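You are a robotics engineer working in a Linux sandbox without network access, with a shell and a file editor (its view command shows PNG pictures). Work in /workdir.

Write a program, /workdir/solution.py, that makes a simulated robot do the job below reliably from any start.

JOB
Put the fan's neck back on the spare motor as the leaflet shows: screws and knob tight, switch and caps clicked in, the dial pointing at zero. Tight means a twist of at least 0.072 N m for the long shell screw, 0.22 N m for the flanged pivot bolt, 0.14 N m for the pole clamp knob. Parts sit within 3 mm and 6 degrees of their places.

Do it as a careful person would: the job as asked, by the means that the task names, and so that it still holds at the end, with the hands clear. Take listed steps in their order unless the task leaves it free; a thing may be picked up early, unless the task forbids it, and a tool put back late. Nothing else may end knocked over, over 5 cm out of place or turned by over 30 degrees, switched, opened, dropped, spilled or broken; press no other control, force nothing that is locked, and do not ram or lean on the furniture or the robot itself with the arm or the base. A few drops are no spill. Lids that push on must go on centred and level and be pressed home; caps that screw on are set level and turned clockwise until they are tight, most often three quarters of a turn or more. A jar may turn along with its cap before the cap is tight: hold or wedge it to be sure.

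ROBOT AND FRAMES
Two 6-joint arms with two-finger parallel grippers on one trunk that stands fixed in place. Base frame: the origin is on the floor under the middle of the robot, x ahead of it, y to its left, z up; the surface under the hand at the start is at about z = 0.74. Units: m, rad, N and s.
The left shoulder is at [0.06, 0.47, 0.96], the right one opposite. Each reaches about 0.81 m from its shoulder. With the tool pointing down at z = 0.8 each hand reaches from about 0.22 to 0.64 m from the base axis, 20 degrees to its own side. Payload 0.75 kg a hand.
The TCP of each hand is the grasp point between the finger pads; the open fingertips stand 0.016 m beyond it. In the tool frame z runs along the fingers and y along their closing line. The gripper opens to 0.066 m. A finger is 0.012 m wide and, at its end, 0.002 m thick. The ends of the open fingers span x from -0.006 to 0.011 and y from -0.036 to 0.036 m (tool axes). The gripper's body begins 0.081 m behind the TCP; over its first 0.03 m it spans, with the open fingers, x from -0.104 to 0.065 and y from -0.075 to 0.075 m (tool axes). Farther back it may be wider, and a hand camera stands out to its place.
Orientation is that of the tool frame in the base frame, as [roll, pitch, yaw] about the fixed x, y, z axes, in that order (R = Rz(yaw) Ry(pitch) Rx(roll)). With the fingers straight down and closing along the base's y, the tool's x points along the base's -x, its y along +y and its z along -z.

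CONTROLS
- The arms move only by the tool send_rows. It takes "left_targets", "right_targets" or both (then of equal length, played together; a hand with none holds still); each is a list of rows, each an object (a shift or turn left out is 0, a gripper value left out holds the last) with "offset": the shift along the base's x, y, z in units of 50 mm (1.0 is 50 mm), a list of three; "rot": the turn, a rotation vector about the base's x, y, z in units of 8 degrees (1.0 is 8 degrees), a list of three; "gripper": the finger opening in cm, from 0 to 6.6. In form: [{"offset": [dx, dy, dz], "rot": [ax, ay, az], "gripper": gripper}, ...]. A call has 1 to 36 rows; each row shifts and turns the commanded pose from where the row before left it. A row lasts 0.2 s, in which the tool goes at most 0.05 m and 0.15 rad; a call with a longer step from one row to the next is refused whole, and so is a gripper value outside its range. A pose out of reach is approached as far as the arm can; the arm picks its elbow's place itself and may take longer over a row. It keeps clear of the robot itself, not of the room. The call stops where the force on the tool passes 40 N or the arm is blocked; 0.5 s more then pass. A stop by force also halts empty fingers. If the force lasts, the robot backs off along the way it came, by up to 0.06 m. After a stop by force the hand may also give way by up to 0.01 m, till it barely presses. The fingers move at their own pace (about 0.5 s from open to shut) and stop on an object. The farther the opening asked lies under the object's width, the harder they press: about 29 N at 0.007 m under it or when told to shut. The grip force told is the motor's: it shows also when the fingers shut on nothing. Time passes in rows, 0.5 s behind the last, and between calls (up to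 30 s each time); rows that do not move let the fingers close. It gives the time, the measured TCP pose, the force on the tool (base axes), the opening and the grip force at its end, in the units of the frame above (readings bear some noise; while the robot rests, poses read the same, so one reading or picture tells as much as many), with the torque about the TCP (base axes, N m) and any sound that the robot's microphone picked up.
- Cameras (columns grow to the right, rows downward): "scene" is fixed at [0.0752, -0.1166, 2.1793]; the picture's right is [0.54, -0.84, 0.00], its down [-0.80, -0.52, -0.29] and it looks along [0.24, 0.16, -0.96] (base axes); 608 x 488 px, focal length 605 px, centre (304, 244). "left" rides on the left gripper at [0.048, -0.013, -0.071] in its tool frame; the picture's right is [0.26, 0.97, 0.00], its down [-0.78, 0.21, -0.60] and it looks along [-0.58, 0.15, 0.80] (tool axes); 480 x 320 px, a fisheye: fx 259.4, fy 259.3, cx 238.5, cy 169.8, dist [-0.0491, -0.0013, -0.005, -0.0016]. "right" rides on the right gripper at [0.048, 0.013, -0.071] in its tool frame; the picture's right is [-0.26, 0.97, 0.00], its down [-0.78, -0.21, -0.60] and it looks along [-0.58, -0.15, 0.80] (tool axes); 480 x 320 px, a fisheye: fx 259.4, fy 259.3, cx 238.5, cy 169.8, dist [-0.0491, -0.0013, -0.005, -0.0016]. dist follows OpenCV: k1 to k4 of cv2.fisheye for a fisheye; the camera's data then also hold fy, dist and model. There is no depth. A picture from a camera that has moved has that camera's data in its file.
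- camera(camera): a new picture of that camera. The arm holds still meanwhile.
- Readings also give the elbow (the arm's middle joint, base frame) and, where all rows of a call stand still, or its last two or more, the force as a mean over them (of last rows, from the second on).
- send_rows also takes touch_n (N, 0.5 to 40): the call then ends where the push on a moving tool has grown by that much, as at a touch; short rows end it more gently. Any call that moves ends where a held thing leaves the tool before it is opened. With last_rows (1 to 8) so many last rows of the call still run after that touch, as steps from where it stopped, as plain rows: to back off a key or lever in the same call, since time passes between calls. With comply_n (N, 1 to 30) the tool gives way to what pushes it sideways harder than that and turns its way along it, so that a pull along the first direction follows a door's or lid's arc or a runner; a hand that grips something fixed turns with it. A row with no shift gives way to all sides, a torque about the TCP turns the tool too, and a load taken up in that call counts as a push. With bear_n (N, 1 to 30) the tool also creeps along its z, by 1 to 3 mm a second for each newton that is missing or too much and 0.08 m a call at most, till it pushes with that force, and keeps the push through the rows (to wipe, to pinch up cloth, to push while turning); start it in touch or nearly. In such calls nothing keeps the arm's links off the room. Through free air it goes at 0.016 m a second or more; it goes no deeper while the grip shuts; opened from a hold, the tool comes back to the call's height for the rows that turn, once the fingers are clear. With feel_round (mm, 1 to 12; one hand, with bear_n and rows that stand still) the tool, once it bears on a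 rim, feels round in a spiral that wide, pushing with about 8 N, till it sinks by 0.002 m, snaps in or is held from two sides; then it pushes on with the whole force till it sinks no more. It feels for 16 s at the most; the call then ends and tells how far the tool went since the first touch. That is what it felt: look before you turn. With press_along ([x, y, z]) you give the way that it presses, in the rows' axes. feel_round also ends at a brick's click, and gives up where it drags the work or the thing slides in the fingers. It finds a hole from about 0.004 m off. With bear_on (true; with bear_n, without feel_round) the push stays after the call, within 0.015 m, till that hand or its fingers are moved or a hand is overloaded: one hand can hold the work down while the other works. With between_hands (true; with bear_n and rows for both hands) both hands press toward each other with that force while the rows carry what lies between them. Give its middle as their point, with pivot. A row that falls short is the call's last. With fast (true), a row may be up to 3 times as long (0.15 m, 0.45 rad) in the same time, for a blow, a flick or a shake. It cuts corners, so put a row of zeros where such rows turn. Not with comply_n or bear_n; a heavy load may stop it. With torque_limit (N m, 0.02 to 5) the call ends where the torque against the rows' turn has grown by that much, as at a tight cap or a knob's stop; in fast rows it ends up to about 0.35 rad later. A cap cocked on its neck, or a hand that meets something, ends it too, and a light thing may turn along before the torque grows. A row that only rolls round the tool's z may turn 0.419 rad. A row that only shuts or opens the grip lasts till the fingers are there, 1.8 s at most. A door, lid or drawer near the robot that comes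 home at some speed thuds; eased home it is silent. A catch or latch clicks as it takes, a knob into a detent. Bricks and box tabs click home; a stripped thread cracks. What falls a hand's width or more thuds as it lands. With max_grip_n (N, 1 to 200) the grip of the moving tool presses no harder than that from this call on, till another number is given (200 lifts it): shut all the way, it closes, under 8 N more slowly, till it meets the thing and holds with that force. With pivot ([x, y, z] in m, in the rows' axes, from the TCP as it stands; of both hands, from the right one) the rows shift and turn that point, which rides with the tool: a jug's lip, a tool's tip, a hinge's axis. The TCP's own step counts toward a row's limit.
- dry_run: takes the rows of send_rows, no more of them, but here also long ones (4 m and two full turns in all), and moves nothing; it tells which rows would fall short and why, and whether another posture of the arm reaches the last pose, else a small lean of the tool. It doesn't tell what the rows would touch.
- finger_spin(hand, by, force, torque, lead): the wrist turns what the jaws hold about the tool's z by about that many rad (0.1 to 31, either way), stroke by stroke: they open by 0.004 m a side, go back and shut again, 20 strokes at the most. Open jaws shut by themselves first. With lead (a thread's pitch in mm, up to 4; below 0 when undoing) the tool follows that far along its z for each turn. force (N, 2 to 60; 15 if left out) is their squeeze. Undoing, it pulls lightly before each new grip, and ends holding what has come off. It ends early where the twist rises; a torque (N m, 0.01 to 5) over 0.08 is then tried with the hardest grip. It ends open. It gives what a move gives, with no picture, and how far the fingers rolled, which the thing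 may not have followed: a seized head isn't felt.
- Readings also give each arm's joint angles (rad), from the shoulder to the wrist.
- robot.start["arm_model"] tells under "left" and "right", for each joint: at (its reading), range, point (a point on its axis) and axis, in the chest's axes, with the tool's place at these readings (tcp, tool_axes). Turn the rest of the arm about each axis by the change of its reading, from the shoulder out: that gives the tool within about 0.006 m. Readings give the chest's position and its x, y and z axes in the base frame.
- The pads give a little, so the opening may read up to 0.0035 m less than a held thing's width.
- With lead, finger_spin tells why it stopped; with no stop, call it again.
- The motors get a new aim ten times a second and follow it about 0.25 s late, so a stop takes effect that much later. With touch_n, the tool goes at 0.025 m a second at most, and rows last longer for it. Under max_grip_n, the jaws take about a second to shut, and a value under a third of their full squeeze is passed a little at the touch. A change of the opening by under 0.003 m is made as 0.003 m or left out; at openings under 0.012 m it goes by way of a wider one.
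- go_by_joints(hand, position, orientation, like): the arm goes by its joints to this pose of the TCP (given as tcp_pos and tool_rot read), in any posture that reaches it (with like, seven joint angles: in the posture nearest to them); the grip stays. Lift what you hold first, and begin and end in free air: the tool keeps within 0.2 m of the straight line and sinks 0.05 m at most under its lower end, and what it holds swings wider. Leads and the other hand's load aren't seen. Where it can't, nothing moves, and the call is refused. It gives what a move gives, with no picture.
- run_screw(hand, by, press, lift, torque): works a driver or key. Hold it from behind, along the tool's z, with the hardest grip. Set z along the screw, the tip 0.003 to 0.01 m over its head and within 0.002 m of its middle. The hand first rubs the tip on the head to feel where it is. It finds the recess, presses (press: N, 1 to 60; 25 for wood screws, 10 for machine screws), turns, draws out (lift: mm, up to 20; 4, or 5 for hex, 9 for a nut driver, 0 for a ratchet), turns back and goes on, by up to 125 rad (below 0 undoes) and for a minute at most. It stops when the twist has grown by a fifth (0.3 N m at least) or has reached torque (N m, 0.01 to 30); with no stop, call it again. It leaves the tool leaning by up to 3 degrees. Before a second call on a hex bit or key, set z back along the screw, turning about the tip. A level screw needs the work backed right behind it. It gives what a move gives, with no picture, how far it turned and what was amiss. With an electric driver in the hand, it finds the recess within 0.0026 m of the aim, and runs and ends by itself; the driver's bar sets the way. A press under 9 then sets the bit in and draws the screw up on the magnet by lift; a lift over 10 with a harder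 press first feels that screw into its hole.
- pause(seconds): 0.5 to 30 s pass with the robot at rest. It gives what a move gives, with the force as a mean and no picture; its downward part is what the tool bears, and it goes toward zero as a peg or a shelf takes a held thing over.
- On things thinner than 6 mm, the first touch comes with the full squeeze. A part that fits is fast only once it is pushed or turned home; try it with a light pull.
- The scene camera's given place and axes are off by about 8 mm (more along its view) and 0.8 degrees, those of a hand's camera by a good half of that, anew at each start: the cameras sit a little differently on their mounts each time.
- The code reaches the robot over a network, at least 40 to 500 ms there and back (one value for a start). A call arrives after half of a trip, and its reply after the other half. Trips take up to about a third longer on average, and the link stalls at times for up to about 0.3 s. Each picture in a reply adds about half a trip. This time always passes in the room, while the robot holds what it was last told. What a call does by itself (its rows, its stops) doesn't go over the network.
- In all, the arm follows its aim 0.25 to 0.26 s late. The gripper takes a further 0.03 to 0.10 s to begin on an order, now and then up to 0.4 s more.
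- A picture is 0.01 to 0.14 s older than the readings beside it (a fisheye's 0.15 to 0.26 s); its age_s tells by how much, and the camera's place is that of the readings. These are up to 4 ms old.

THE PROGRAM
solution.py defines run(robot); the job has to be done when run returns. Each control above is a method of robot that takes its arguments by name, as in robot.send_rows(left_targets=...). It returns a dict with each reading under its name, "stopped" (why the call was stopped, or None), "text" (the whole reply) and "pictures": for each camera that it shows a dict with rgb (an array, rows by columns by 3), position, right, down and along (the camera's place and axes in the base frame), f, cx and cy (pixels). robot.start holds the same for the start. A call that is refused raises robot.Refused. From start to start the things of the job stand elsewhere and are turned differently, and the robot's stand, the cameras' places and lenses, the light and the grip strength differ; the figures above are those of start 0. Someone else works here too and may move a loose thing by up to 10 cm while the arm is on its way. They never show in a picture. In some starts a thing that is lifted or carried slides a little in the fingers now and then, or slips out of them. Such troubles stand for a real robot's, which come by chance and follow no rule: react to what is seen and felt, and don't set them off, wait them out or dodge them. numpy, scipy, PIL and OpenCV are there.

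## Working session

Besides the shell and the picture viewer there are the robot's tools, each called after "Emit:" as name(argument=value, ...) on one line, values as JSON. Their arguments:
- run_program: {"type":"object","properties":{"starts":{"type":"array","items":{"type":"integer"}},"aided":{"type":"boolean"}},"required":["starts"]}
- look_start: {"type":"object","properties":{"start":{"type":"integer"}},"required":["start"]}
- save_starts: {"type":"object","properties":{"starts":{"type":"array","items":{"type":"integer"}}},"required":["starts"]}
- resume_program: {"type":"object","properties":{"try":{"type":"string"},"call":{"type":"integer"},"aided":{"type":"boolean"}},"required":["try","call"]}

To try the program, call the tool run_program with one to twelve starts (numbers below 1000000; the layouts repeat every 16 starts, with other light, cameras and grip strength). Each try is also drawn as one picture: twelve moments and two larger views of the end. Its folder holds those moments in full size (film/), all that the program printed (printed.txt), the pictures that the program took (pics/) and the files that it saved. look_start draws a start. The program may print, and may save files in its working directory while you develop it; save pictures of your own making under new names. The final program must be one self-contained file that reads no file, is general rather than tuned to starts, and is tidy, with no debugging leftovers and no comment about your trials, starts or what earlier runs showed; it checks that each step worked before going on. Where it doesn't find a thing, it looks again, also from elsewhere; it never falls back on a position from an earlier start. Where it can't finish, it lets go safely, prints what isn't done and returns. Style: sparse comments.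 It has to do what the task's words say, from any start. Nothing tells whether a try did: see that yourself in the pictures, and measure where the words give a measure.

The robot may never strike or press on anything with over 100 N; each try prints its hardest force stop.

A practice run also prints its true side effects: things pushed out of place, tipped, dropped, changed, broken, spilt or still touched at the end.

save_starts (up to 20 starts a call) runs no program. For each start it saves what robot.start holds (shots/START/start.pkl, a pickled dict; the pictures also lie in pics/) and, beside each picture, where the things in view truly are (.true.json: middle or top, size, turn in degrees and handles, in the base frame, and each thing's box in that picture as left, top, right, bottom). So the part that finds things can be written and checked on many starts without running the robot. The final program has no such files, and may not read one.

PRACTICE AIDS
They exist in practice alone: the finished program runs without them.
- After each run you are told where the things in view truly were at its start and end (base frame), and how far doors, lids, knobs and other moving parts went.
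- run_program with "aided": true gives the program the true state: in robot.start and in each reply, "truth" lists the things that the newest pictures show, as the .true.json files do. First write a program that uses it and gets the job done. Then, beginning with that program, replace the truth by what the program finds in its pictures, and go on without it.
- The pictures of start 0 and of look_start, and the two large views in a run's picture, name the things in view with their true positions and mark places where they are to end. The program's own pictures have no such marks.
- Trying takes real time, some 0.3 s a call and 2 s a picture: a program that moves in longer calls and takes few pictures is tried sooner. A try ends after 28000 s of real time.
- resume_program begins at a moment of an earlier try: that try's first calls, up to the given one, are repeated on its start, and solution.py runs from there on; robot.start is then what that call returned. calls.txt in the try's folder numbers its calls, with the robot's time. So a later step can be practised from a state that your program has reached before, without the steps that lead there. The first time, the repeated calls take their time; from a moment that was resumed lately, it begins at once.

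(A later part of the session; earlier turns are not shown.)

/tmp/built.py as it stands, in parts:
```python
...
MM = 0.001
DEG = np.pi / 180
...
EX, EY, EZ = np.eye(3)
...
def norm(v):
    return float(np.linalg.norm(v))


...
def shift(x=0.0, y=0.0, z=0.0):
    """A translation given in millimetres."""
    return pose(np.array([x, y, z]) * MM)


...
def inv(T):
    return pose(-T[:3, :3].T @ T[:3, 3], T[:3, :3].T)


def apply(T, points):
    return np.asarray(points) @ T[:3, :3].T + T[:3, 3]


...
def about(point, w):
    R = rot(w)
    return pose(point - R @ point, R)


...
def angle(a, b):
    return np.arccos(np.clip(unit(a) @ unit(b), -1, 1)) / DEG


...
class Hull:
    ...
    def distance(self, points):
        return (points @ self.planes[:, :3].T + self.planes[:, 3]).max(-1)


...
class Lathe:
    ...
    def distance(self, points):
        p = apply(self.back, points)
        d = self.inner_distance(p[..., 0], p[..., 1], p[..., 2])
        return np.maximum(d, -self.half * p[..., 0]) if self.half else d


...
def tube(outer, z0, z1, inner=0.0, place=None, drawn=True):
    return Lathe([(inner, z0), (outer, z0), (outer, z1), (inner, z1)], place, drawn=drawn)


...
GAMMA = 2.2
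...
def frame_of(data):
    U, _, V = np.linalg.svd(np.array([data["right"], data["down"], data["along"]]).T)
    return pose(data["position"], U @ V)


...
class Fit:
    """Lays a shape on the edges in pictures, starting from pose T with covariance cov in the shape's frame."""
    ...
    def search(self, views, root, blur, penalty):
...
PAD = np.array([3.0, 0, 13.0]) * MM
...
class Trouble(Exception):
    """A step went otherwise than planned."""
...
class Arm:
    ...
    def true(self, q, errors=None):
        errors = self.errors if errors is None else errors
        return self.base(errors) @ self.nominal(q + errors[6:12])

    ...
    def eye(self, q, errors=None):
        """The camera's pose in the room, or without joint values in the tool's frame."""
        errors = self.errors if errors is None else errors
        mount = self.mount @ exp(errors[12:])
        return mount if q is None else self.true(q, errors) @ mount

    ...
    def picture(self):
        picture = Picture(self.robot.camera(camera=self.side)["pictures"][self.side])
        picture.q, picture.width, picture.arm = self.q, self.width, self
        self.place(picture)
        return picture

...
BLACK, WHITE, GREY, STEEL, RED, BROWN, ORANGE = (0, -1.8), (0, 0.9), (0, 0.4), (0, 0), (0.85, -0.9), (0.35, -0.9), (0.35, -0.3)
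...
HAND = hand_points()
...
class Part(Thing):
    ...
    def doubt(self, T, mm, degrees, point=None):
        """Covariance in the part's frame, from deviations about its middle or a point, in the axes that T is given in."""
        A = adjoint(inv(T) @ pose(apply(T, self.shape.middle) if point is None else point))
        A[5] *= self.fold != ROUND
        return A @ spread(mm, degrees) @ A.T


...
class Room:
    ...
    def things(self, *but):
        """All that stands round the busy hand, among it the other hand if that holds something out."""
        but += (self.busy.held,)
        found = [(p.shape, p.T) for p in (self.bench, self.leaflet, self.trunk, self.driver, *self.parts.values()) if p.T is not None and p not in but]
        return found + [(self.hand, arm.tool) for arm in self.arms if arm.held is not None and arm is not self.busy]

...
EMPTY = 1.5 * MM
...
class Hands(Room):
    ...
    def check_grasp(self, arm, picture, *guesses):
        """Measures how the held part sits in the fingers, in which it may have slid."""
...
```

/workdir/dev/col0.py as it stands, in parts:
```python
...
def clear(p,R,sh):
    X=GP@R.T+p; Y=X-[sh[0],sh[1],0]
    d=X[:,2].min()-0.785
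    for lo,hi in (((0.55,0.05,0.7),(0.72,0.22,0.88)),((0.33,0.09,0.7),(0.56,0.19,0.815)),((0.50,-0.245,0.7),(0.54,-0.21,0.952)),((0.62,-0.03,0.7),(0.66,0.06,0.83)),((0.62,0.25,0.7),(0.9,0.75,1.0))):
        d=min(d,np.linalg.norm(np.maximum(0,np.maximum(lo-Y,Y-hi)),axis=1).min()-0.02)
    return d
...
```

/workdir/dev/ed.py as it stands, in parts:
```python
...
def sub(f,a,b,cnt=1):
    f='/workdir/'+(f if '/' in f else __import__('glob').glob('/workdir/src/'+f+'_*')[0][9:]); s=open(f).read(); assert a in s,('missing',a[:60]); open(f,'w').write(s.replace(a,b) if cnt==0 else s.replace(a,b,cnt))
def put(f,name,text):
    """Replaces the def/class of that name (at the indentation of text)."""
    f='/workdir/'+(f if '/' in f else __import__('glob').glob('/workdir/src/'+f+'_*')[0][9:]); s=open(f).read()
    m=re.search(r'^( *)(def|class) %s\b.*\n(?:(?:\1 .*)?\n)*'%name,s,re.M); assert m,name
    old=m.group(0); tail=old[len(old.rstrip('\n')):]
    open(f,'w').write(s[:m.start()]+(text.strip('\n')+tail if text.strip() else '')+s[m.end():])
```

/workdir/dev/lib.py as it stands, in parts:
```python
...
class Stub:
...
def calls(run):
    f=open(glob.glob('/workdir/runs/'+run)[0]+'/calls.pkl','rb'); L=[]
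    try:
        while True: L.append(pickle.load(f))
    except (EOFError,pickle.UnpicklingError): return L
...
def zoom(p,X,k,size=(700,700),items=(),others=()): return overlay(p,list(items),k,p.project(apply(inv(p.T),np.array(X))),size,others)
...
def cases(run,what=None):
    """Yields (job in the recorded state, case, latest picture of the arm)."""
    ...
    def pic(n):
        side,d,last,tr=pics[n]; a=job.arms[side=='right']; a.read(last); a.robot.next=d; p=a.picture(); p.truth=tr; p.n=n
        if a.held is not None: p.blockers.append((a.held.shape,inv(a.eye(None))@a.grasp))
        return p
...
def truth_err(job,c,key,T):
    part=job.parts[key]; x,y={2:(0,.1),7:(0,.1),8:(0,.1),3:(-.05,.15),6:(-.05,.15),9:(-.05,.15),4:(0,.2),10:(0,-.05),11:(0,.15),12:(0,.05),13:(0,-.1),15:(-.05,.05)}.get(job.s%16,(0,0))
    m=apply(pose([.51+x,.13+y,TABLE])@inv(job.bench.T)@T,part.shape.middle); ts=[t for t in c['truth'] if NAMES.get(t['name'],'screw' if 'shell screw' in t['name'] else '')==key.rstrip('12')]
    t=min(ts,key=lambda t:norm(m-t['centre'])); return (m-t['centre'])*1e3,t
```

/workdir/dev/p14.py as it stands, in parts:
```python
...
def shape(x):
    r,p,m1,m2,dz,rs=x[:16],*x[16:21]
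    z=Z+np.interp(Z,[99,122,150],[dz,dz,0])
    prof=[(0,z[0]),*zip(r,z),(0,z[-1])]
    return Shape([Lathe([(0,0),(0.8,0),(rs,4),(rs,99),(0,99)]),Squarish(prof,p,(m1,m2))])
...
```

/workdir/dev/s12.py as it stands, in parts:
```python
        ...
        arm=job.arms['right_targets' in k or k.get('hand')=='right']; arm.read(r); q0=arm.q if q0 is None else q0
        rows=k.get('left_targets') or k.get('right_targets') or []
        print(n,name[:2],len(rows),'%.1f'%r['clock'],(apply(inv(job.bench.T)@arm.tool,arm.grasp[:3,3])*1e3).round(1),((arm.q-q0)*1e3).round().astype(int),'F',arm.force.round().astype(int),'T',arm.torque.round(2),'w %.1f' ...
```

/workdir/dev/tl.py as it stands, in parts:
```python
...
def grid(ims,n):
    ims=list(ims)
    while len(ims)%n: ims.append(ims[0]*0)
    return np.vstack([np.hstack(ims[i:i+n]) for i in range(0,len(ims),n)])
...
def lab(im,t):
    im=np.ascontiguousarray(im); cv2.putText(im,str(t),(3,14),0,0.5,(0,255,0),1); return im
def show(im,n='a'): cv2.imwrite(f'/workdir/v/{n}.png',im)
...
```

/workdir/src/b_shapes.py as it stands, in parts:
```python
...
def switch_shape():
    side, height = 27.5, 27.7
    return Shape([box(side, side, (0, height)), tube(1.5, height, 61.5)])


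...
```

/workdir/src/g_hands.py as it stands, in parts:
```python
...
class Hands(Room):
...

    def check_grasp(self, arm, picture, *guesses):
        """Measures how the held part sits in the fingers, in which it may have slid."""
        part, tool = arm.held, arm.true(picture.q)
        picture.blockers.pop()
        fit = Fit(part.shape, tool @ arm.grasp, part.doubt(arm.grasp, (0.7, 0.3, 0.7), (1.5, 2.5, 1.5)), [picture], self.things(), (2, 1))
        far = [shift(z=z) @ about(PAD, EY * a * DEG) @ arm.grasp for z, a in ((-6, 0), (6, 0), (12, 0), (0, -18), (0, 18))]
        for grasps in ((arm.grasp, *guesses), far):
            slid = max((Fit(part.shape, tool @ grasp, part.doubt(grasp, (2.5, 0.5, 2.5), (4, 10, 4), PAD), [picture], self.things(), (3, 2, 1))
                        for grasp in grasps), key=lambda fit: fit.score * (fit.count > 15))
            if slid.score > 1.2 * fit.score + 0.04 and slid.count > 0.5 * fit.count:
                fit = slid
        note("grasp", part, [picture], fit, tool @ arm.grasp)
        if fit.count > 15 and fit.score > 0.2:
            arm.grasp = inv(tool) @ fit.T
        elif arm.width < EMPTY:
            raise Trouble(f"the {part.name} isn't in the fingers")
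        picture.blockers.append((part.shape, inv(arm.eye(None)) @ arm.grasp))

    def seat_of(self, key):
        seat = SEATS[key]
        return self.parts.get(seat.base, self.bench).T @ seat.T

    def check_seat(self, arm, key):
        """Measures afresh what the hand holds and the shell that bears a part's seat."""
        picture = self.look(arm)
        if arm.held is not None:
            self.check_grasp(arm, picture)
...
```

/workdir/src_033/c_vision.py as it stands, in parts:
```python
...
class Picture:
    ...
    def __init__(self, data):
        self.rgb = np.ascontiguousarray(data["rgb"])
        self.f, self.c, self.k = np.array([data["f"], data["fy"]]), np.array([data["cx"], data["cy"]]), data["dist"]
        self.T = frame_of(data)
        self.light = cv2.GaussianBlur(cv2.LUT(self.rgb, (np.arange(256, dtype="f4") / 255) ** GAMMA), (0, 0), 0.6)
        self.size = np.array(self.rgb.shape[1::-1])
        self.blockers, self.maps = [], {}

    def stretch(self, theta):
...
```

View /workdir/v/a.png

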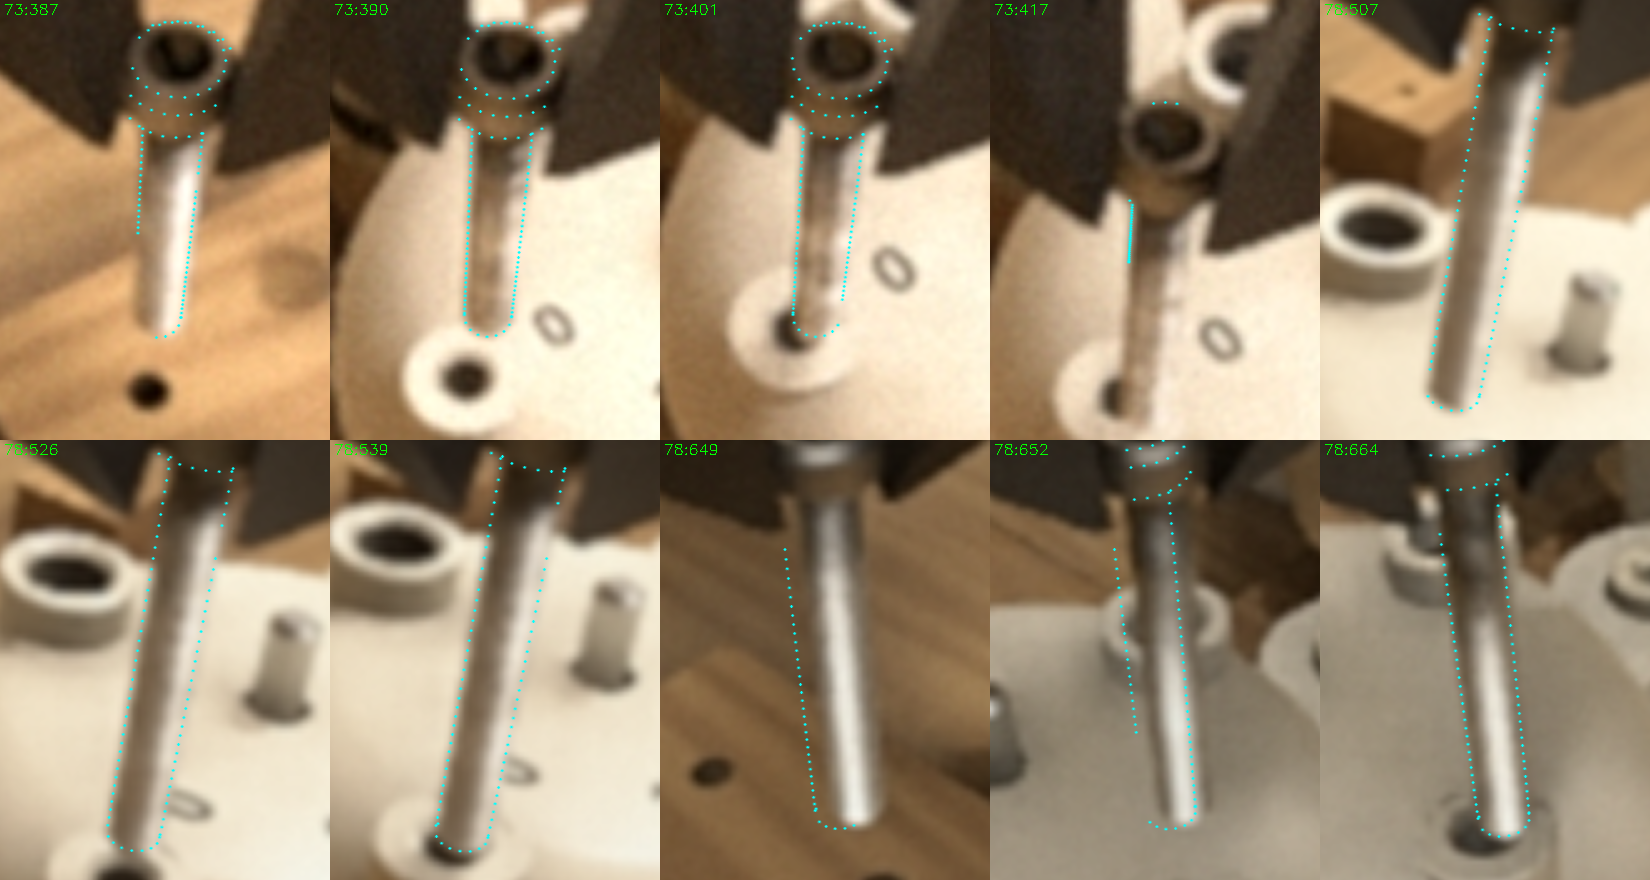

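```bash
cd /workdir/dev; export OMP_NUM_THREADS=1 OPENBLAS_NUM_THREADS=1
cat /tmp/ra.txt /tmp/rb.txt; sed -n '/^class Lathe/,/^def /p' ../src/a_geom.py | head -150
```

```text
FAILED screw2 that lies out of reach
034_start71 98 1070

034_start73 102 1007

034_start74 106 1185

034_start76 149 1812

034_start78 179 2002

034_start79 80 914

034_start80 194 2047
FAILED screw2 the screwdriver isn't where it was
034_start93 85 926
class Lathe:
    """A closed (radius, height) profile turned about z; half keeps only the side with that sign of x."""

    CELL = 0.1

    def __init__(self, profile, place=None, half=0, drawn=True):
        P = np.array(profile, float)
        self.place = np.eye(4) if place is None else place
        self.back, self.half, self.drawn = inv(self.place), half, drawn
        r, low, high = P[:, 0].max(), P[:, 1].min(), P[:, 1].max()
        self.bound = box((-r * (half <= 0), r * (half >= 0)), 2 * r, (low, high), False)
        self.corners = apply(self.place, self.bound.corners)
        self.low = low - 1
        solid = np.zeros((int((high - low + 2) / self.CELL), int((r + 1) / self.CELL)), np.uint8)
        cv2.fillPoly(solid, [np.round((P - [0, self.low]) / self.CELL).astype(np.int32)], 1)
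        outer, inner = (cv2.distanceTransform(m, cv2.DIST_L2, 5) for m in (1 - solid, solid))
        self.field = (outer - inner + solid) * self.CELL * MM
        creases, bends, walls = [np.zeros((0, 6))], [np.zeros((0, 10))], []
        for a, b, c in zip(np.roll(P, 1, 0), P, np.roll(P, -1, 0)):
            if b[0] > 0 and angle(b - a, c - b) > 32:
                creases.append(circle(*b))
            elif b[0] > 0:
                ring = circle(*b)
                bends.append(np.hstack([ring, np.tile(np.r_[b - a, c - b], (len(ring), 1))]))
            if abs(c[1] - b[1]) > 0.01 and b[0] + c[0] > 0:
                walls.append(line([b[0], 0, b[1]], [c[0], 0, c[1]]))
        if half:
            creases += [outline([(0, s * p[0], p[1]) for p in P]) for s in (1, -1)]
        self.creases, self.bends, self.walls = np.vstack(creases), np.vstack(bends), np.vstack(walls)

    def edges(self, eye):
        if not self.drawn:
            return np.zeros((0, 6))
        e = apply(self.back, eye)
        r, z, dr, dz = self.walls[:, [0, 2, 3, 5]].T
        cos = (r + dr / dz * (e[2] - z)) / (np.hypot(e[0], e[1]) + 1e-9)
        ok = np.abs(cos) < 0.98
        B = self.bends
        out, up = ((e[:2] - B[:, :2]) * unit(B[:, :2])).sum(1), e[2] - B[:, 2]
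        found = [self.creases, B[(B[:, 7] * out - B[:, 6] * up) * (B[:, 9] * out - B[:, 8] * up) < 0, :6]]
        for side in (1, -1):
            a = np.arctan2(e[1], e[0]) + side * np.arccos(cos[ok])
            c, s = np.cos(a), np.sin(a)
            points = np.stack([r[ok] * c, r[ok] * s, z[ok]], 1)
            normals = np.stack([dz[ok] * c, dz[ok] * s, -dr[ok]], 1)
            found.append(np.hstack([points, unit(np.cross(normals, points - e))]))
        found = np.vstack(found)
        return moved(self.place, found[found[:, 0] * self.half >= 0])

    def inner_distance(self, x, y, z):
        rows, cols = self.field.shape
        u, v = np.sqrt(x * x + y * y) / (self.CELL * MM), (z / MM - self.low) / self.CELL
        i, j = np.clip(v, 0, rows - 1), np.minimum(u, cols - 1)
        beyond = np.sqrt((u - j) ** 2 + (v - i) ** 2) * (self.CELL * MM)
        return self.field[(i + 0.5).astype(np.int32), (j + 0.5).astype(np.int32)] + beyond

    def hit(self, origin, rays):
        origin, rays = apply(self.back, origin), rays @ self.place[:3, :3]
        near, far = span(self.bound.planes + [0, 0, 0, GRAZE], origin, rays)
        depth = np.full(len(rays), np.inf)
        ids = np.flatnonzero(near < far)
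        t = near[ids]
        while len(ids):
            d = self.inner_distance(*(origin + rays[ids] * t[:, None]).T)
            inside = d < -GRAZE
            depth[ids[inside]] = t[inside]
            t = t + np.maximum(0.8 * d, 0) + 0.6 * MM
            on = ~inside & (t < far[ids])
            ids, t = ids[on], t[on]
        return depth

    def distance(self, points):
        p = apply(self.back, points)
        d = self.inner_distance(p[..., 0], p[..., 1], p[..., 2])
        return np.maximum(d, -self.half * p[..., 0]) if self.half else d


class Squarish(Lathe):
    """A lathe with rounded squares for sections, and lines drawn round it at some heights."""

    def __init__(self, profile, power, lines):
        super().__init__(profile)
        a = np.linspace(0, 2 * np.pi, 97)
        section = np.stack([np.cos(a), np.sin(a), 0 * a], 1)
        section /= np.linalg.norm(section, power, axis=1, keepdims=True)
        r, _, z = np.vstack([line([a[0], 0, a[1]], [b[0], 0, b[1]]) for a, b in zip(profile, profile[1:])])[:, :3].T
        self.power, self.skin = power, r[:, None, None] * section + z[:, None, None] * EZ
        self.normals = unit(np.cross(*np.gradient(ndimage.gaussian_filter1d(self.skin, 1, 0), axis=(0, 1))))
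        self.lines = [outline((np.interp(h * MM, z, r) * section[1:] / MM + h * EZ)) for h in lines]

    def inner_distance(self, x, y, z):
        return super().inner_distance((np.abs(x) ** self.power + np.abs(y) ** self.power) ** (1 / self.power), 0, z)

    def edges(self, eye):
        found = list(self.lines)
        grid = np.dstack([self.skin, self.normals, (self.normals * (self.skin - eye)).sum(-1)])
        for a, b in ((grid[:-1], grid[1:]), (grid[:, :-1], grid[:, 1:])):
            for sign in (1, -1):
                rim = (sign * a[..., 6] < 0) & (sign * b[..., 6] > 0)
                at = a[rim] + (b - a)[rim] * a[rim][:, 6:] / (a - b)[rim][:, 6:]
                found.append(np.hstack([at[:, :3], unit(np.cross(at[:, 3:6], at[:, :3] - eye))]))
        return np.vstack(found)


def tube(outer, z0, z1, inner=0.0, place=None, drawn=True):
```

```bash
cd /workdir/dev; export OMP_NUM_THREADS=1 OPENBLAS_NUM_THREADS=1; grep -n "^GRAZE" ../src/*.py; cat > g3.py <<'E'
# g3.py tag [keys regex] : rerun check_grasp on all recorded cases (chained priors), list errors vs truth
import lib
from lib import *
import collections
tag=sys.argv[1]; pat=sys.argv[2] if len(sys.argv)>2 else '.'; R=[]; ims=[]; LAST=[None]
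def note(*a):
    if a[0]=='grasp': LAST[0]=a[3]
lib.note=note
for f in sorted(glob.glob('../cases/%s*.pkl'%os.environ.get('RUN',''))):
  prev=None
  for job,c in cases(os.path.basename(f)[:-4],'check_grasp'):
    if not re.search(pat,c['key']) or c['key']=='driver': continue
    a=job.busy
    if prev is not None and prev[0] is not None and np.allclose(prev[0],a.grasp): a.grasp=prev[1]
    p=job.pic(c['n'])
    if tag=='old': a.grasp=c.get('after',a.grasp)
    else:
        try: job.check_grasp(a,p,*c['args'])
        except Trouble: pass
    prev=c.get('after'),a.grasp
    T=a.true(p.q)@a.grasp; e,t=truth_err(job,c,c['key'],T); dt=angle(T[:3,2],EZ)-t['tilt'] if c['key']!='sleeve' else 0; k=c['key'].rstrip('12'); R.append((k,*e,dt))
    if norm(e*[1,1,.7])>2.3 or abs(dt)>3.5:
        print(job.s,c['n'],k,e.round(1),'tilt %.0f/%d'%(angle(T[:3,2],EZ),t['tilt']),'w %.1f'%(a.width*1e3),'' if tag=='old' else 'n %d s %.2f'%(LAST[0].count,LAST[0].score))
        ims.append(lab(zoom(p,apply(T,a.held.shape.middle),min(4,.09/a.held.shape.radius),(270,300),[(a.held.shape,T)]),f"{job.s}:{c['n']}"))
for k in dict.fromkeys(r[0] for r in R):
    E=np.array([r[1:] for r in R if r[0]==k]); print(k,len(E),'rms',np.sqrt((E**2).mean(0)).round(1),end='; ')
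if ims: show(grid(ims[:24],6))
E
time python g3.py old
```

```text
../src/a_geom.py:110:GRAZE = 0.15 * MM
73 417 screw [10.9 -7.5 -8.3] tilt 17/6 w 7.9 
74 222 switch [ 0.1  6.2 -3.9] tilt 13/2 w 26.9 
74 695 screw [ 4.2  4.7 -5.6] tilt 2/1 w 7.8 
76 999 bolt [ 0.3 -0.1 -2.3] tilt 74/86 w 19.4 
76 1458 bush [ 0.8 -1.3 -2.9] tilt 2/1 w 10.2 
76 1461 bush [ 1.2 -0.5 -2.7] tilt 1/2 w 11.6 
78 236 switch [ 1.1 -9.1 -4.8] tilt 15/2 w 26.9 
78 251 switch [ 1.1 -2.  -1. ] tilt 2/6 w 26.9 
78 649 screw [ 0.2  2.  -2.4] tilt 3/2 w 7.8 
78 652 screw [ 0.6  2.2 -2. ] tilt 0/1 w 7.8 
78 1366 bolt [-4.7 -5.1 -1.3] tilt 71/82 w 3.2 
79 280 capacitor [-0.3  0.1 -0.4] tilt 4/0 w 30.7 
80 1361 bolt [ 0.8  3.3 -4.4] tilt 78/94 w 4.0 
80 1743 bush [ 1.7 -0.1 -2.4] tilt 3/6 w 14.4 
93 529 screw [ 3.   2.3 -1.3] tilt 6/1 w 7.8 
ring 23 rms [0.6 0.6 0.6 0.8]; lower 16 rms [0.6 0.4 0.5 0.4]; switch 24 rms [0.6 2.4 1.5 3.5]; terminal 19 rms [0.7 0.4 0.7 1.1]; capacitor 20 rms [0.5 0.6 0.7 1.2]; sleeve 19 rms [0.6 0.4 0.4 0. ]; upper 16 rms [0.7 0.4 0.8 0.5]; screw 37 rms [2.1 1.8 1.8 2.3]; washer 8 rms [0.8 0.3 0.8 0.5]; bolt 8 rms [1.7 2.2 2.  8.1]; bush 17 rms [1.  0.8 1.6 1.2]; cap 8 rms [0.3 0.4 0.6 0.6]; knob 12 rms [0.5 0.7 0.8 1.5]; 
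real	0m4.667s
user	0m4.036s
sys	0m0.534s
```

View /workdir/v/a.png

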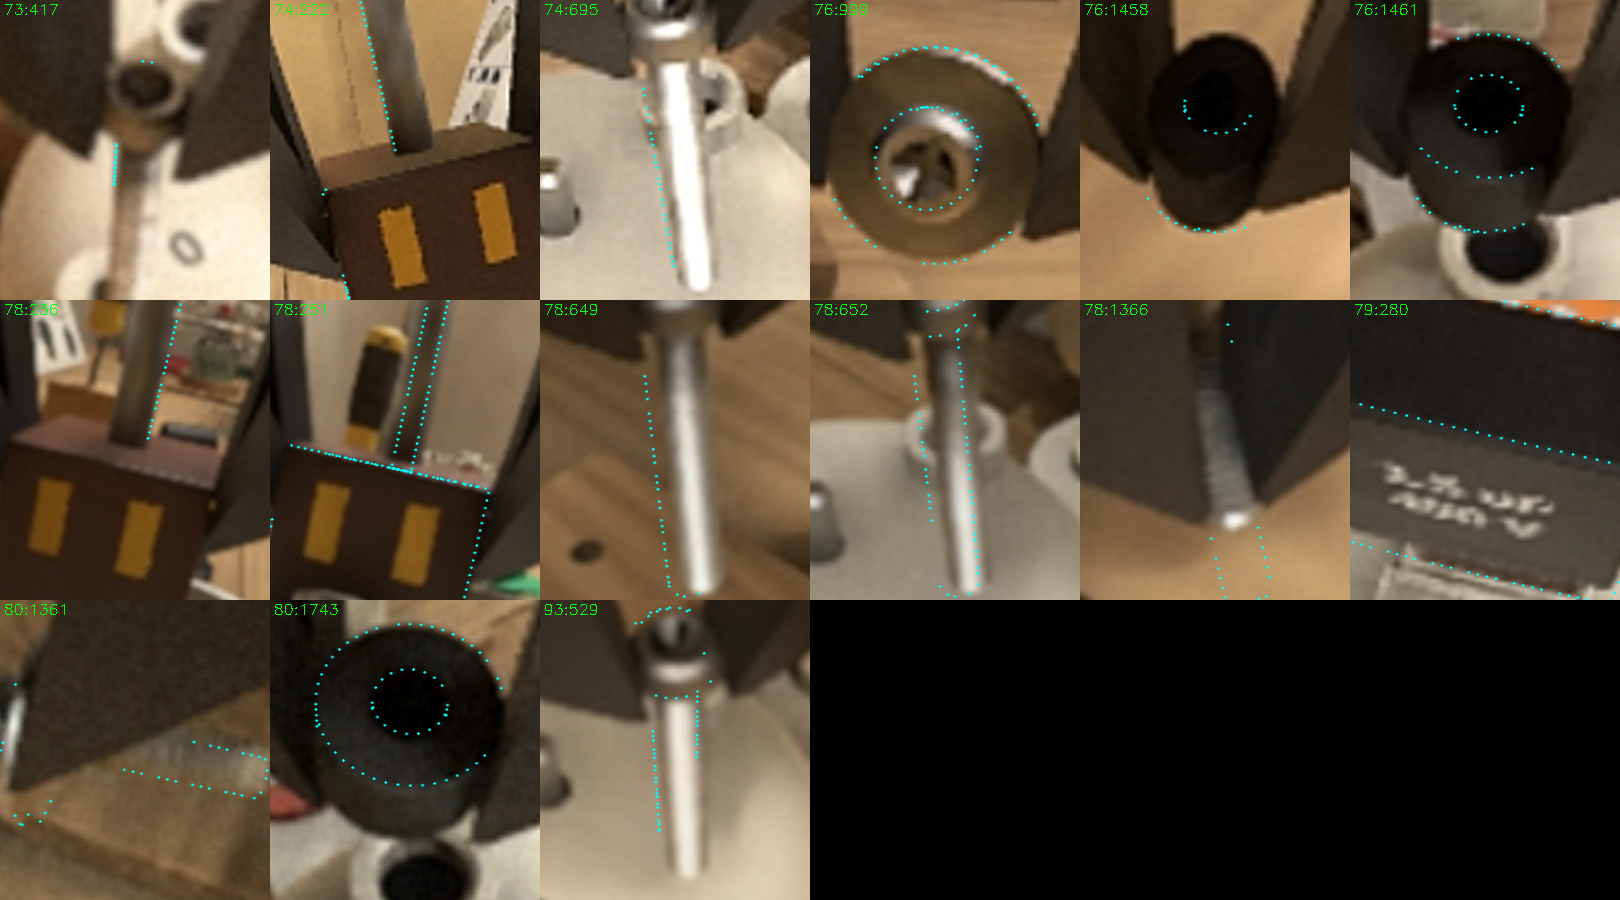

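```bash
cd /workdir/dev; export OMP_NUM_THREADS=1 OPENBLAS_NUM_THREADS=1; cp -r ../src ../src_034; cat ed.py; python - <<'E'
from ed import *
sub('b','tube(1.5, height, 61.5)','tube(2.9, height, 61.5)')
sub('c','''        self.rgb = np.ascontiguousarray(data["rgb"])
        self.f,''','''        self.f,''')
sub('c','''        self.T = frame_of(data)
        self.light = cv2.GaussianBlur(cv2.LUT(self.rgb, (np.arange(256, dtype="f4") / 255) ** GAMMA), (0, 0), 0.6)
        self.size = np.array(self.rgb.shape[1::-1])
        self.blockers, self.maps = [], {}
''','''        self.T, self.blockers = frame_of(data), []
        self.develop(np.ascontiguousarray(data["rgb"]))

    def develop(self, rgb):
        self.rgb, self.size, self.maps = rgb, np.array(rgb.shape[1::-1]), {}
        self.light = cv2.GaussianBlur(cv2.LUT(rgb, (np.arange(256, dtype="f4") / 255) ** GAMMA), (0, 0), 0.6)

    def dulled(self):
        """A copy without narrow highlights."""
        other = copy.copy(self)
        other.develop(cv2.morphologyEx(self.rgb, cv2.MORPH_OPEN, cv2.getStructuringElement(cv2.MORPH_ELLIPSE, (11, 11))))
        return other
''')
put('g','check_grasp','''    def check_grasp(self, arm, picture, *guesses):
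        """Measures how the held part sits in the fingers, in which it may have slid."""
        def fitted(grasp, blurs, *doubt):
            return Fit(part.shape, tool @ grasp, part.doubt(grasp, *doubt), pictures, self.things(), blurs)

        def merit(fit):
            between_pads = part.shape.distance(apply(inv(fit.T) @ tool, pads)).min(1).max() < 2.5 * MM
            return (fit.score - 0.1) * fit.count ** 0.5 * between_pads

        part, tool = arm.held, arm.true(picture.q)
        pads = np.array([HAND[:18:2, :3] + EY * side * arm.width / 2 for side in (1, -1)])
        picture.blockers.pop()
        pictures = [picture, picture.dulled()] if part.colour == STEEL else [picture]
        fit = fitted(arm.grasp, (2, 1), (0.7, 0.3, 0.7), (1.2, 2.5, 1.5))
        far = [shift(z=z) @ about(PAD, EY * a * DEG) @ arm.grasp for z, a in ((-6, 0), (6, 0), (12, 0), (0, -18), (0, 18))]
        for grasps, odds in (((arm.grasp, *guesses), 1.15), (far, 1.3)):
            slid = max((fitted(grasp, (3, 2, 1), (2.5, 0.4, 2.5), (1.5, 10, 2.5), PAD) for grasp in grasps), key=merit)
            if merit(slid) > odds * merit(fit) + 0.4:
                fit = slid
        note("grasp", part, [picture], fit, tool @ arm.grasp)
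        if fit.count > 15 and fit.score > 0.2:
            arm.grasp = inv(tool) @ fit.T
        elif arm.width < EMPTY:
            raise Trouble(f"the {part.name} isn't in the fingers")
        picture.blockers.append((part.shape, inv(arm.eye(None)) @ arm.grasp))
''')
sub('dev/g3.py',"        ims.append(lab(zoom","        p.blockers=p.blockers[:2]; ims.append(lab(zoom")
E
time python g3.py new
```

```text
import re
def sub(f,a,b,cnt=1):
    f='/workdir/'+(f if '/' in f else __import__('glob').glob('/workdir/src/'+f+'_*')[0][9:]); s=open(f).read(); assert a in s,('missing',a[:60]); open(f,'w').write(s.replace(a,b) if cnt==0 else s.replace(a,b,cnt))
def put(f,name,text):
    """Replaces the def/class of that name (at the indentation of text)."""
    f='/workdir/'+(f if '/' in f else __import__('glob').glob('/workdir/src/'+f+'_*')[0][9:]); s=open(f).read()
    m=re.search(r'^( *)(def|class) %s\b.*\n(?:(?:\1 .*)?\n)*'%name,s,re.M); assert m,name
    old=m.group(0); tail=old[len(old.rstrip('\n')):]
    open(f,'w').write(s[:m.start()]+(text.strip('\n')+tail if text.strip() else '')+s[m.end():])
73 536 screw [-0.7 -0.4 -3.7] tilt 5/3 w 7.9 n 246 s 0.39
76 999 bolt [ 0.5 -0.3 -2.3] tilt 73/86 w 19.4 n 274 s 0.38
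76 1002 bolt [ 0.8 -3.1 -2.4] tilt 2/12 w 19.4 n 264 s 0.55
76 1428 bush [ 0.6  1.  -3. ] tilt 2/0 w 10.5 n 52 s 0.39
78 202 switch [-1.3 -0.6  1.5] tilt 85/90 w 27.6 n 211 s 0.56
78 251 switch [ 1.  -2.1 -1. ] tilt 2/6 w 26.9 n 225 s 0.51
78 1366 bolt [-4.7 -5.1 -1.3] tilt 71/82 w 3.2 n 0 s 0.00
79 280 capacitor [-0.3  0.1 -0.4] tilt 4/0 w 30.7 n 124 s 0.59
80 1361 bolt [-3.3  1.7 -5.2] tilt 71/94 w 4.0 n 74 s 0.11
80 1697 bush [ 7.4  4.5 -7.8] tilt 28/0 w 10.4 n 113 s 0.36
80 1743 bush [ 1.6 -0.1 -2.3] tilt 1/6 w 14.4 n 84 s 0.33
93 529 screw [-2.4 -4.8  3. ] tilt 1/1 w 7.8 n 258 s 0.29
ring 23 rms [0.6 0.6 0.6 0.8]; lower 16 rms [0.6 0.4 0.5 0.4]; switch 24 rms [0.7 0.8 0.8 1.5]; terminal 19 rms [0.7 0.4 0.7 1.1]; capacitor 20 rms [0.5 0.6 0.7 1.2]; sleeve 19 rms [0.6 0.4 0.4 0. ]; upper 16 rms [0.7 0.4 0.7 0.6]; screw 37 rms [0.7 1.1 1.1 1.3]; washer 8 rms [0.8 0.3 0.8 0.5]; bolt 8 rms [ 2.1  2.3  2.3 10.7]; bush 17 rms [2.  1.3 2.3 6.8]; cap 8 rms [0.3 0.4 0.6 0.6]; knob 12 rms [0.5 0.4 0.8 1.5]; 
real	0m41.452s
user	0m40.945s
sys	0m1.546s
```

View /workdir/v/a.png

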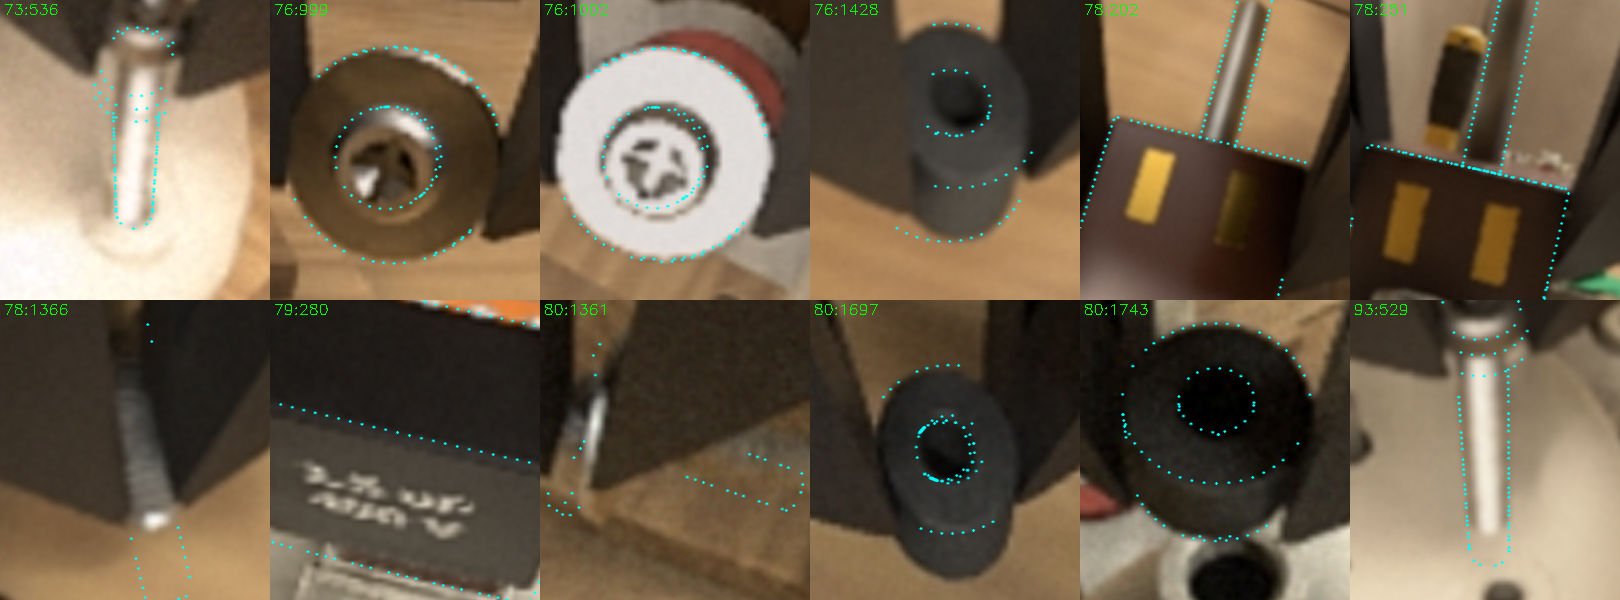

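```bash
cd /workdir/dev; export OMP_NUM_THREADS=1 OPENBLAS_NUM_THREADS=1; cat > g2.py <<'E'
import lib
from lib import *
ims=[]; F=[]
old=Fit.__init__
def new(s,*a,**k): old(s,*a,**k); F.append(s)
Fit.__init__=new
for s,ns in ((93,(520,530)),(73,(515,540)),(74,(685,700))):
  for job,c in cases(f'034_start{s}','check_grasp'):
    if ns[0]<c['n']<ns[1] and 'screw' in c['key']:
        a=job.busy; p=job.pic(c['n']); F.clear(); g=a.grasp; job.check_grasp(a,p,*c['args']); tool=a.true(p.q); p.blockers=p.blockers[:2]
        print(s,c['n'],'prior head',apply(g,EZ*.042)*1e3,'tip',g[:3,3]*1e3)
        for f in sorted(F[1:],key=lambda f:-f.score)[:2]+F[:1]: print('    ',F.index(f),f.count,'%.2f'%f.score,apply(inv(tool)@f.T,EZ*.042)*1e3,(inv(tool)@f.T)[:3,3]*1e3,truth_err(job,c,c['key'],f.T)[0])
        T=F[0].T; ims.append(lab(zoom(p,apply(T,EZ*.024),4,(230,480),[(a.held.shape,T)]),f"{s}:{c['n']}")); ims.append(zoom(p.dulled(),apply(T,EZ*.024),4,(230,480)))
show(grid(ims[0:14:2]+ims[1:14:2],7))
for n,name,k,r in calls('034_start80'):
    if 1721<n<1729 and 'clock' in r: print(n,name,r['left_width'],r['left_finger_force'],[x.get('gripper') for x in k.get('left_targets',[])][:1])
E
python g2.py
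```

```text
93 526 prior head [ 3.87 -0.   13.44] tip [14.74 -0.   54.01]
     7 224 0.35 [ 4.07 -0.01 11.95] [13.02  1.73 52.95] [ 0.09 -0.42  0.29]
     6 226 0.34 [ 4.16  0.03 11.82] [12.97  1.72 52.85] [ 0.04 -0.43  0.4 ]
     0 232 0.32 [ 3.4  -0.23 13.23] [12.84  1.63 54.11] [ 0.82 -0.2  -0.77]
93 529 prior head [ 2.64  0.23 14.32] tip [12.93  3.01 54.95]
     1 222 0.28 [ 5.12  0.43 12.9 ] [19.38  3.36 52.29] [-1.84 -4.01  0.14]
     5 222 0.26 [ 2.98  0.   13.34] [12.15  2.29 54.26] [ 1.18 -0.3   0.17]
     0 222 0.25 [ 2.63  0.14 14.23] [13.57  2.41 54.72] [ 0.95 -0.53 -0.62]
73 518 prior head [ 2.4   0.15 11.75] tip [ 8.53  0.3  53.3 ]
     4 224 0.38 [ 1.34  0.75 24.51] [ 1.76  2.06 66.49] [  3.92   3.28 -12.59]
     3 214 0.34 [ 3.47  0.33 20.7 ] [ 3.88  1.55 62.68] [ 1.98  1.68 -8.99]
     0 246 0.24 [ 3.59 -0.11 11.53] [ 7.54  0.64 53.34] [-0.03 -0.21  0.04]
73 536 prior head [ 2.42  0.01 11.53] tip [ 7.99  0.76 53.15]
     5 218 0.40 [ 7.42 -0.1  13.95] [ 6.86 -0.78 55.94] [-0.9  -0.59 -3.22]
     1 238 0.39 [ 7.34  0.01 14.1 ] [ 6.81 -0.81 56.09] [-0.85 -0.52 -3.37]
     0 250 0.27 [ 2.2   0.08 11.73] [ 8.08 -0.49 53.32] [ 0.7   0.54 -0.66]
74 692 prior head [ 3.67 -0.   13.82] tip [19.74 -0.   52.63]
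     1 228 0.51 [ 4.37 -0.05 13.04] [19.65  0.02 52.16] [-0.12  0.58 -0.2 ]
     6 222 0.50 [ 4.63  0.02 12.57] [19.75  0.08 51.75] [-0.45  0.46  0.13]
     0 228 0.49 [ 4.04 -0.17 13.61] [19.56  0.02 52.64] [ 0.26  0.72 -0.61]
74 695 prior head [ 3.97 -0.25 13.74] tip [19.47  0.19 52.77]
     5 224 0.44 [ 4.88 -0.13 11.71] [20.02  0.39 50.88] [ 0.21 -1.35  0.84]
     1 234 0.41 [ 4.52 -0.17 12.36] [20.03  0.34 51.39] [ 0.44 -1.04  0.37]
     0 234 0.39 [ 3.95 -0.3  13.47] [19.64  0.25 52.42] [ 0.98 -0.36 -0.45]
1722 send_rows 0.0104 33.2 [0.0]
1723 send_rows 0.0104 33.3 [None]
1725 send_rows 0.0112 34.1 [None]
1726 go_by_joints 0.0144 32.9 []
1728 send_rows 0.0144 33.1 [None]
```

View /workdir/v/a.png

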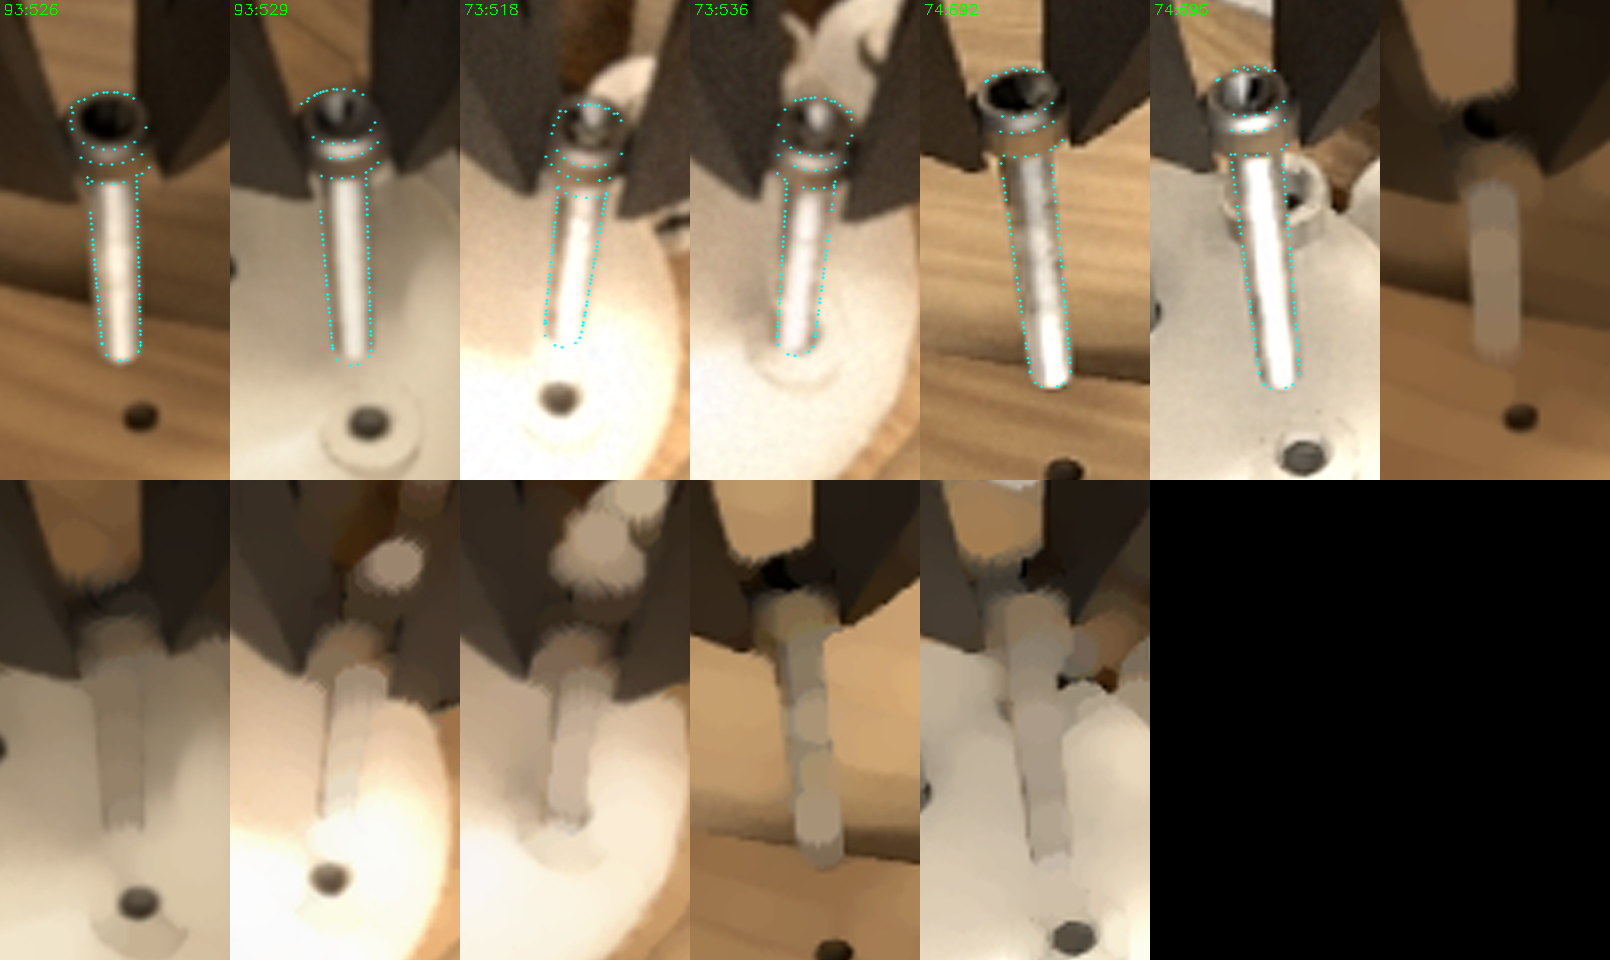

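```bash
cd /workdir/dev; export OMP_NUM_THREADS=1 OPENBLAS_NUM_THREADS=1; python - <<'E'
from ed import *
put('g','check_grasp','''    def check_grasp(self, arm, picture, *guesses):
        """Measures how the held part sits in the fingers. It may have slid there, a big part farther than a small one."""
        def fitted(grasp, blurs, mm, degrees):
            return Fit(part.shape, tool @ grasp, part.doubt(grasp, mm, degrees, PAD), pictures, self.things(), blurs)

        def merit(fit):
            between_pads = part.shape.distance(apply(inv(fit.T) @ tool, pads)).min(1).max() < 1.5 * MM
            return (fit.score - 0.1) * min(fit.count, 1.2 * usual) ** 0.5 * between_pads

        part, tool, slide = arm.held, arm.true(picture.q), min(arm.width / (10 * MM), 2.5)
        pads = np.array([HAND[:18:2, :3] + EY * side * arm.width / 2 for side in (1, -1)])
        picture.blockers.pop()
        pictures = [picture, picture.dulled()] if part.colour == STEEL else [picture]
        fit = fitted(arm.grasp, (2, 1), (0.3 * slide + 0.1, 0.25, 0.3 * slide + 0.1), (1.2, 2.5, 1.5))
        usual = max(fit.count, 40)
        far = [shift(z=z * slide) @ about(PAD, EY * a * DEG) @ arm.grasp for z, a in ((-2.4, 0), (2.4, 0), (4.8, 0), (0, -18), (0, 18))]
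        for grasps, odds in (((arm.grasp, *guesses), 1.2), (far, 1.4)):
            slid = max((fitted(grasp, (3, 2, 1), (slide - 0.3, 0.3, slide - 0.3), (1.7 * slide, 10, 2.5)) for grasp in grasps), key=merit)
            if merit(slid) > odds * merit(fit) + 0.5:
                fit = slid
        note("grasp", part, [picture], fit, tool @ arm.grasp)
        if fit.count > 15 and fit.score > 0.2:
            arm.grasp = inv(tool) @ fit.T
        elif arm.width < EMPTY:
            raise Trouble(f"the {part.name} isn't in the fingers")
        picture.blockers.append((part.shape, inv(arm.eye(None)) @ arm.grasp))
''')
E
python g3.py new; echo; sed -i 's/if part.colour == STEEL else \[picture\]/if part.colour == 1234 else [picture]/' ../src/g_hands.py; python g3.py new 'screw|bolt'; sed -i 's/== 1234/== STEEL/' ../src/g_hands.py
```

```text
76 999 bolt [ 0.5 -0.2 -2.1] tilt 75/86 w 19.4 n 274 s 0.38
76 1002 bolt [ 0.8 -3.6 -2.1] tilt 4/12 w 19.4 n 244 s 0.53
78 202 switch [-1.3 -0.5  1.7] tilt 85/90 w 27.6 n 211 s 0.53
78 1366 bolt [-4.7 -5.1 -1.3] tilt 71/82 w 3.2 n 102 s 0.19
79 280 capacitor [-0.3  0.1 -0.4] tilt 4/0 w 30.7 n 124 s 0.59
80 1361 bolt [-3.3  1.7 -5.2] tilt 71/94 w 4.0 n 78 s 0.13
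80 1743 bush [  3.9  -2.  -10.2] tilt 24/6 w 14.4 n 121 s 0.24
ring 23 rms [0.6 0.6 0.6 0.8]; lower 16 rms [0.6 0.4 0.5 0.4]; switch 24 rms [0.6 0.7 0.9 1.4]; terminal 19 rms [0.7 0.5 0.7 1.1]; capacitor 20 rms [0.5 0.6 0.7 1.1]; sleeve 19 rms [0.6 0.4 0.4 0. ]; upper 16 rms [0.7 0.4 0.7 0.4]; screw 37 rms [0.7 0.6 0.6 1.3]; washer 8 rms [0.8 0.3 0.8 0.6]; bolt 8 rms [ 2.1  2.4  2.2 10.4]; bush 17 rms [1.2 0.8 2.8 4.4]; cap 8 rms [0.3 0.4 0.6 0.5]; knob 12 rms [0.5 0.6 0.8 1.5]; 
76 999 bolt [ 0.2 -0.1 -2. ] tilt 75/86 w 19.4 n 137 s 0.50
78 1366 bolt [-4.7 -5.1 -1.3] tilt 71/82 w 3.2 n 49 s 0.17
80 1361 bolt [-3.3  1.7 -5.2] tilt 71/94 w 4.0 n 36 s 0.19
screw 37 rms [0.7 0.7 0.6 1.1]; bolt 8 rms [2.1 2.  2.3 9.9]; 
```

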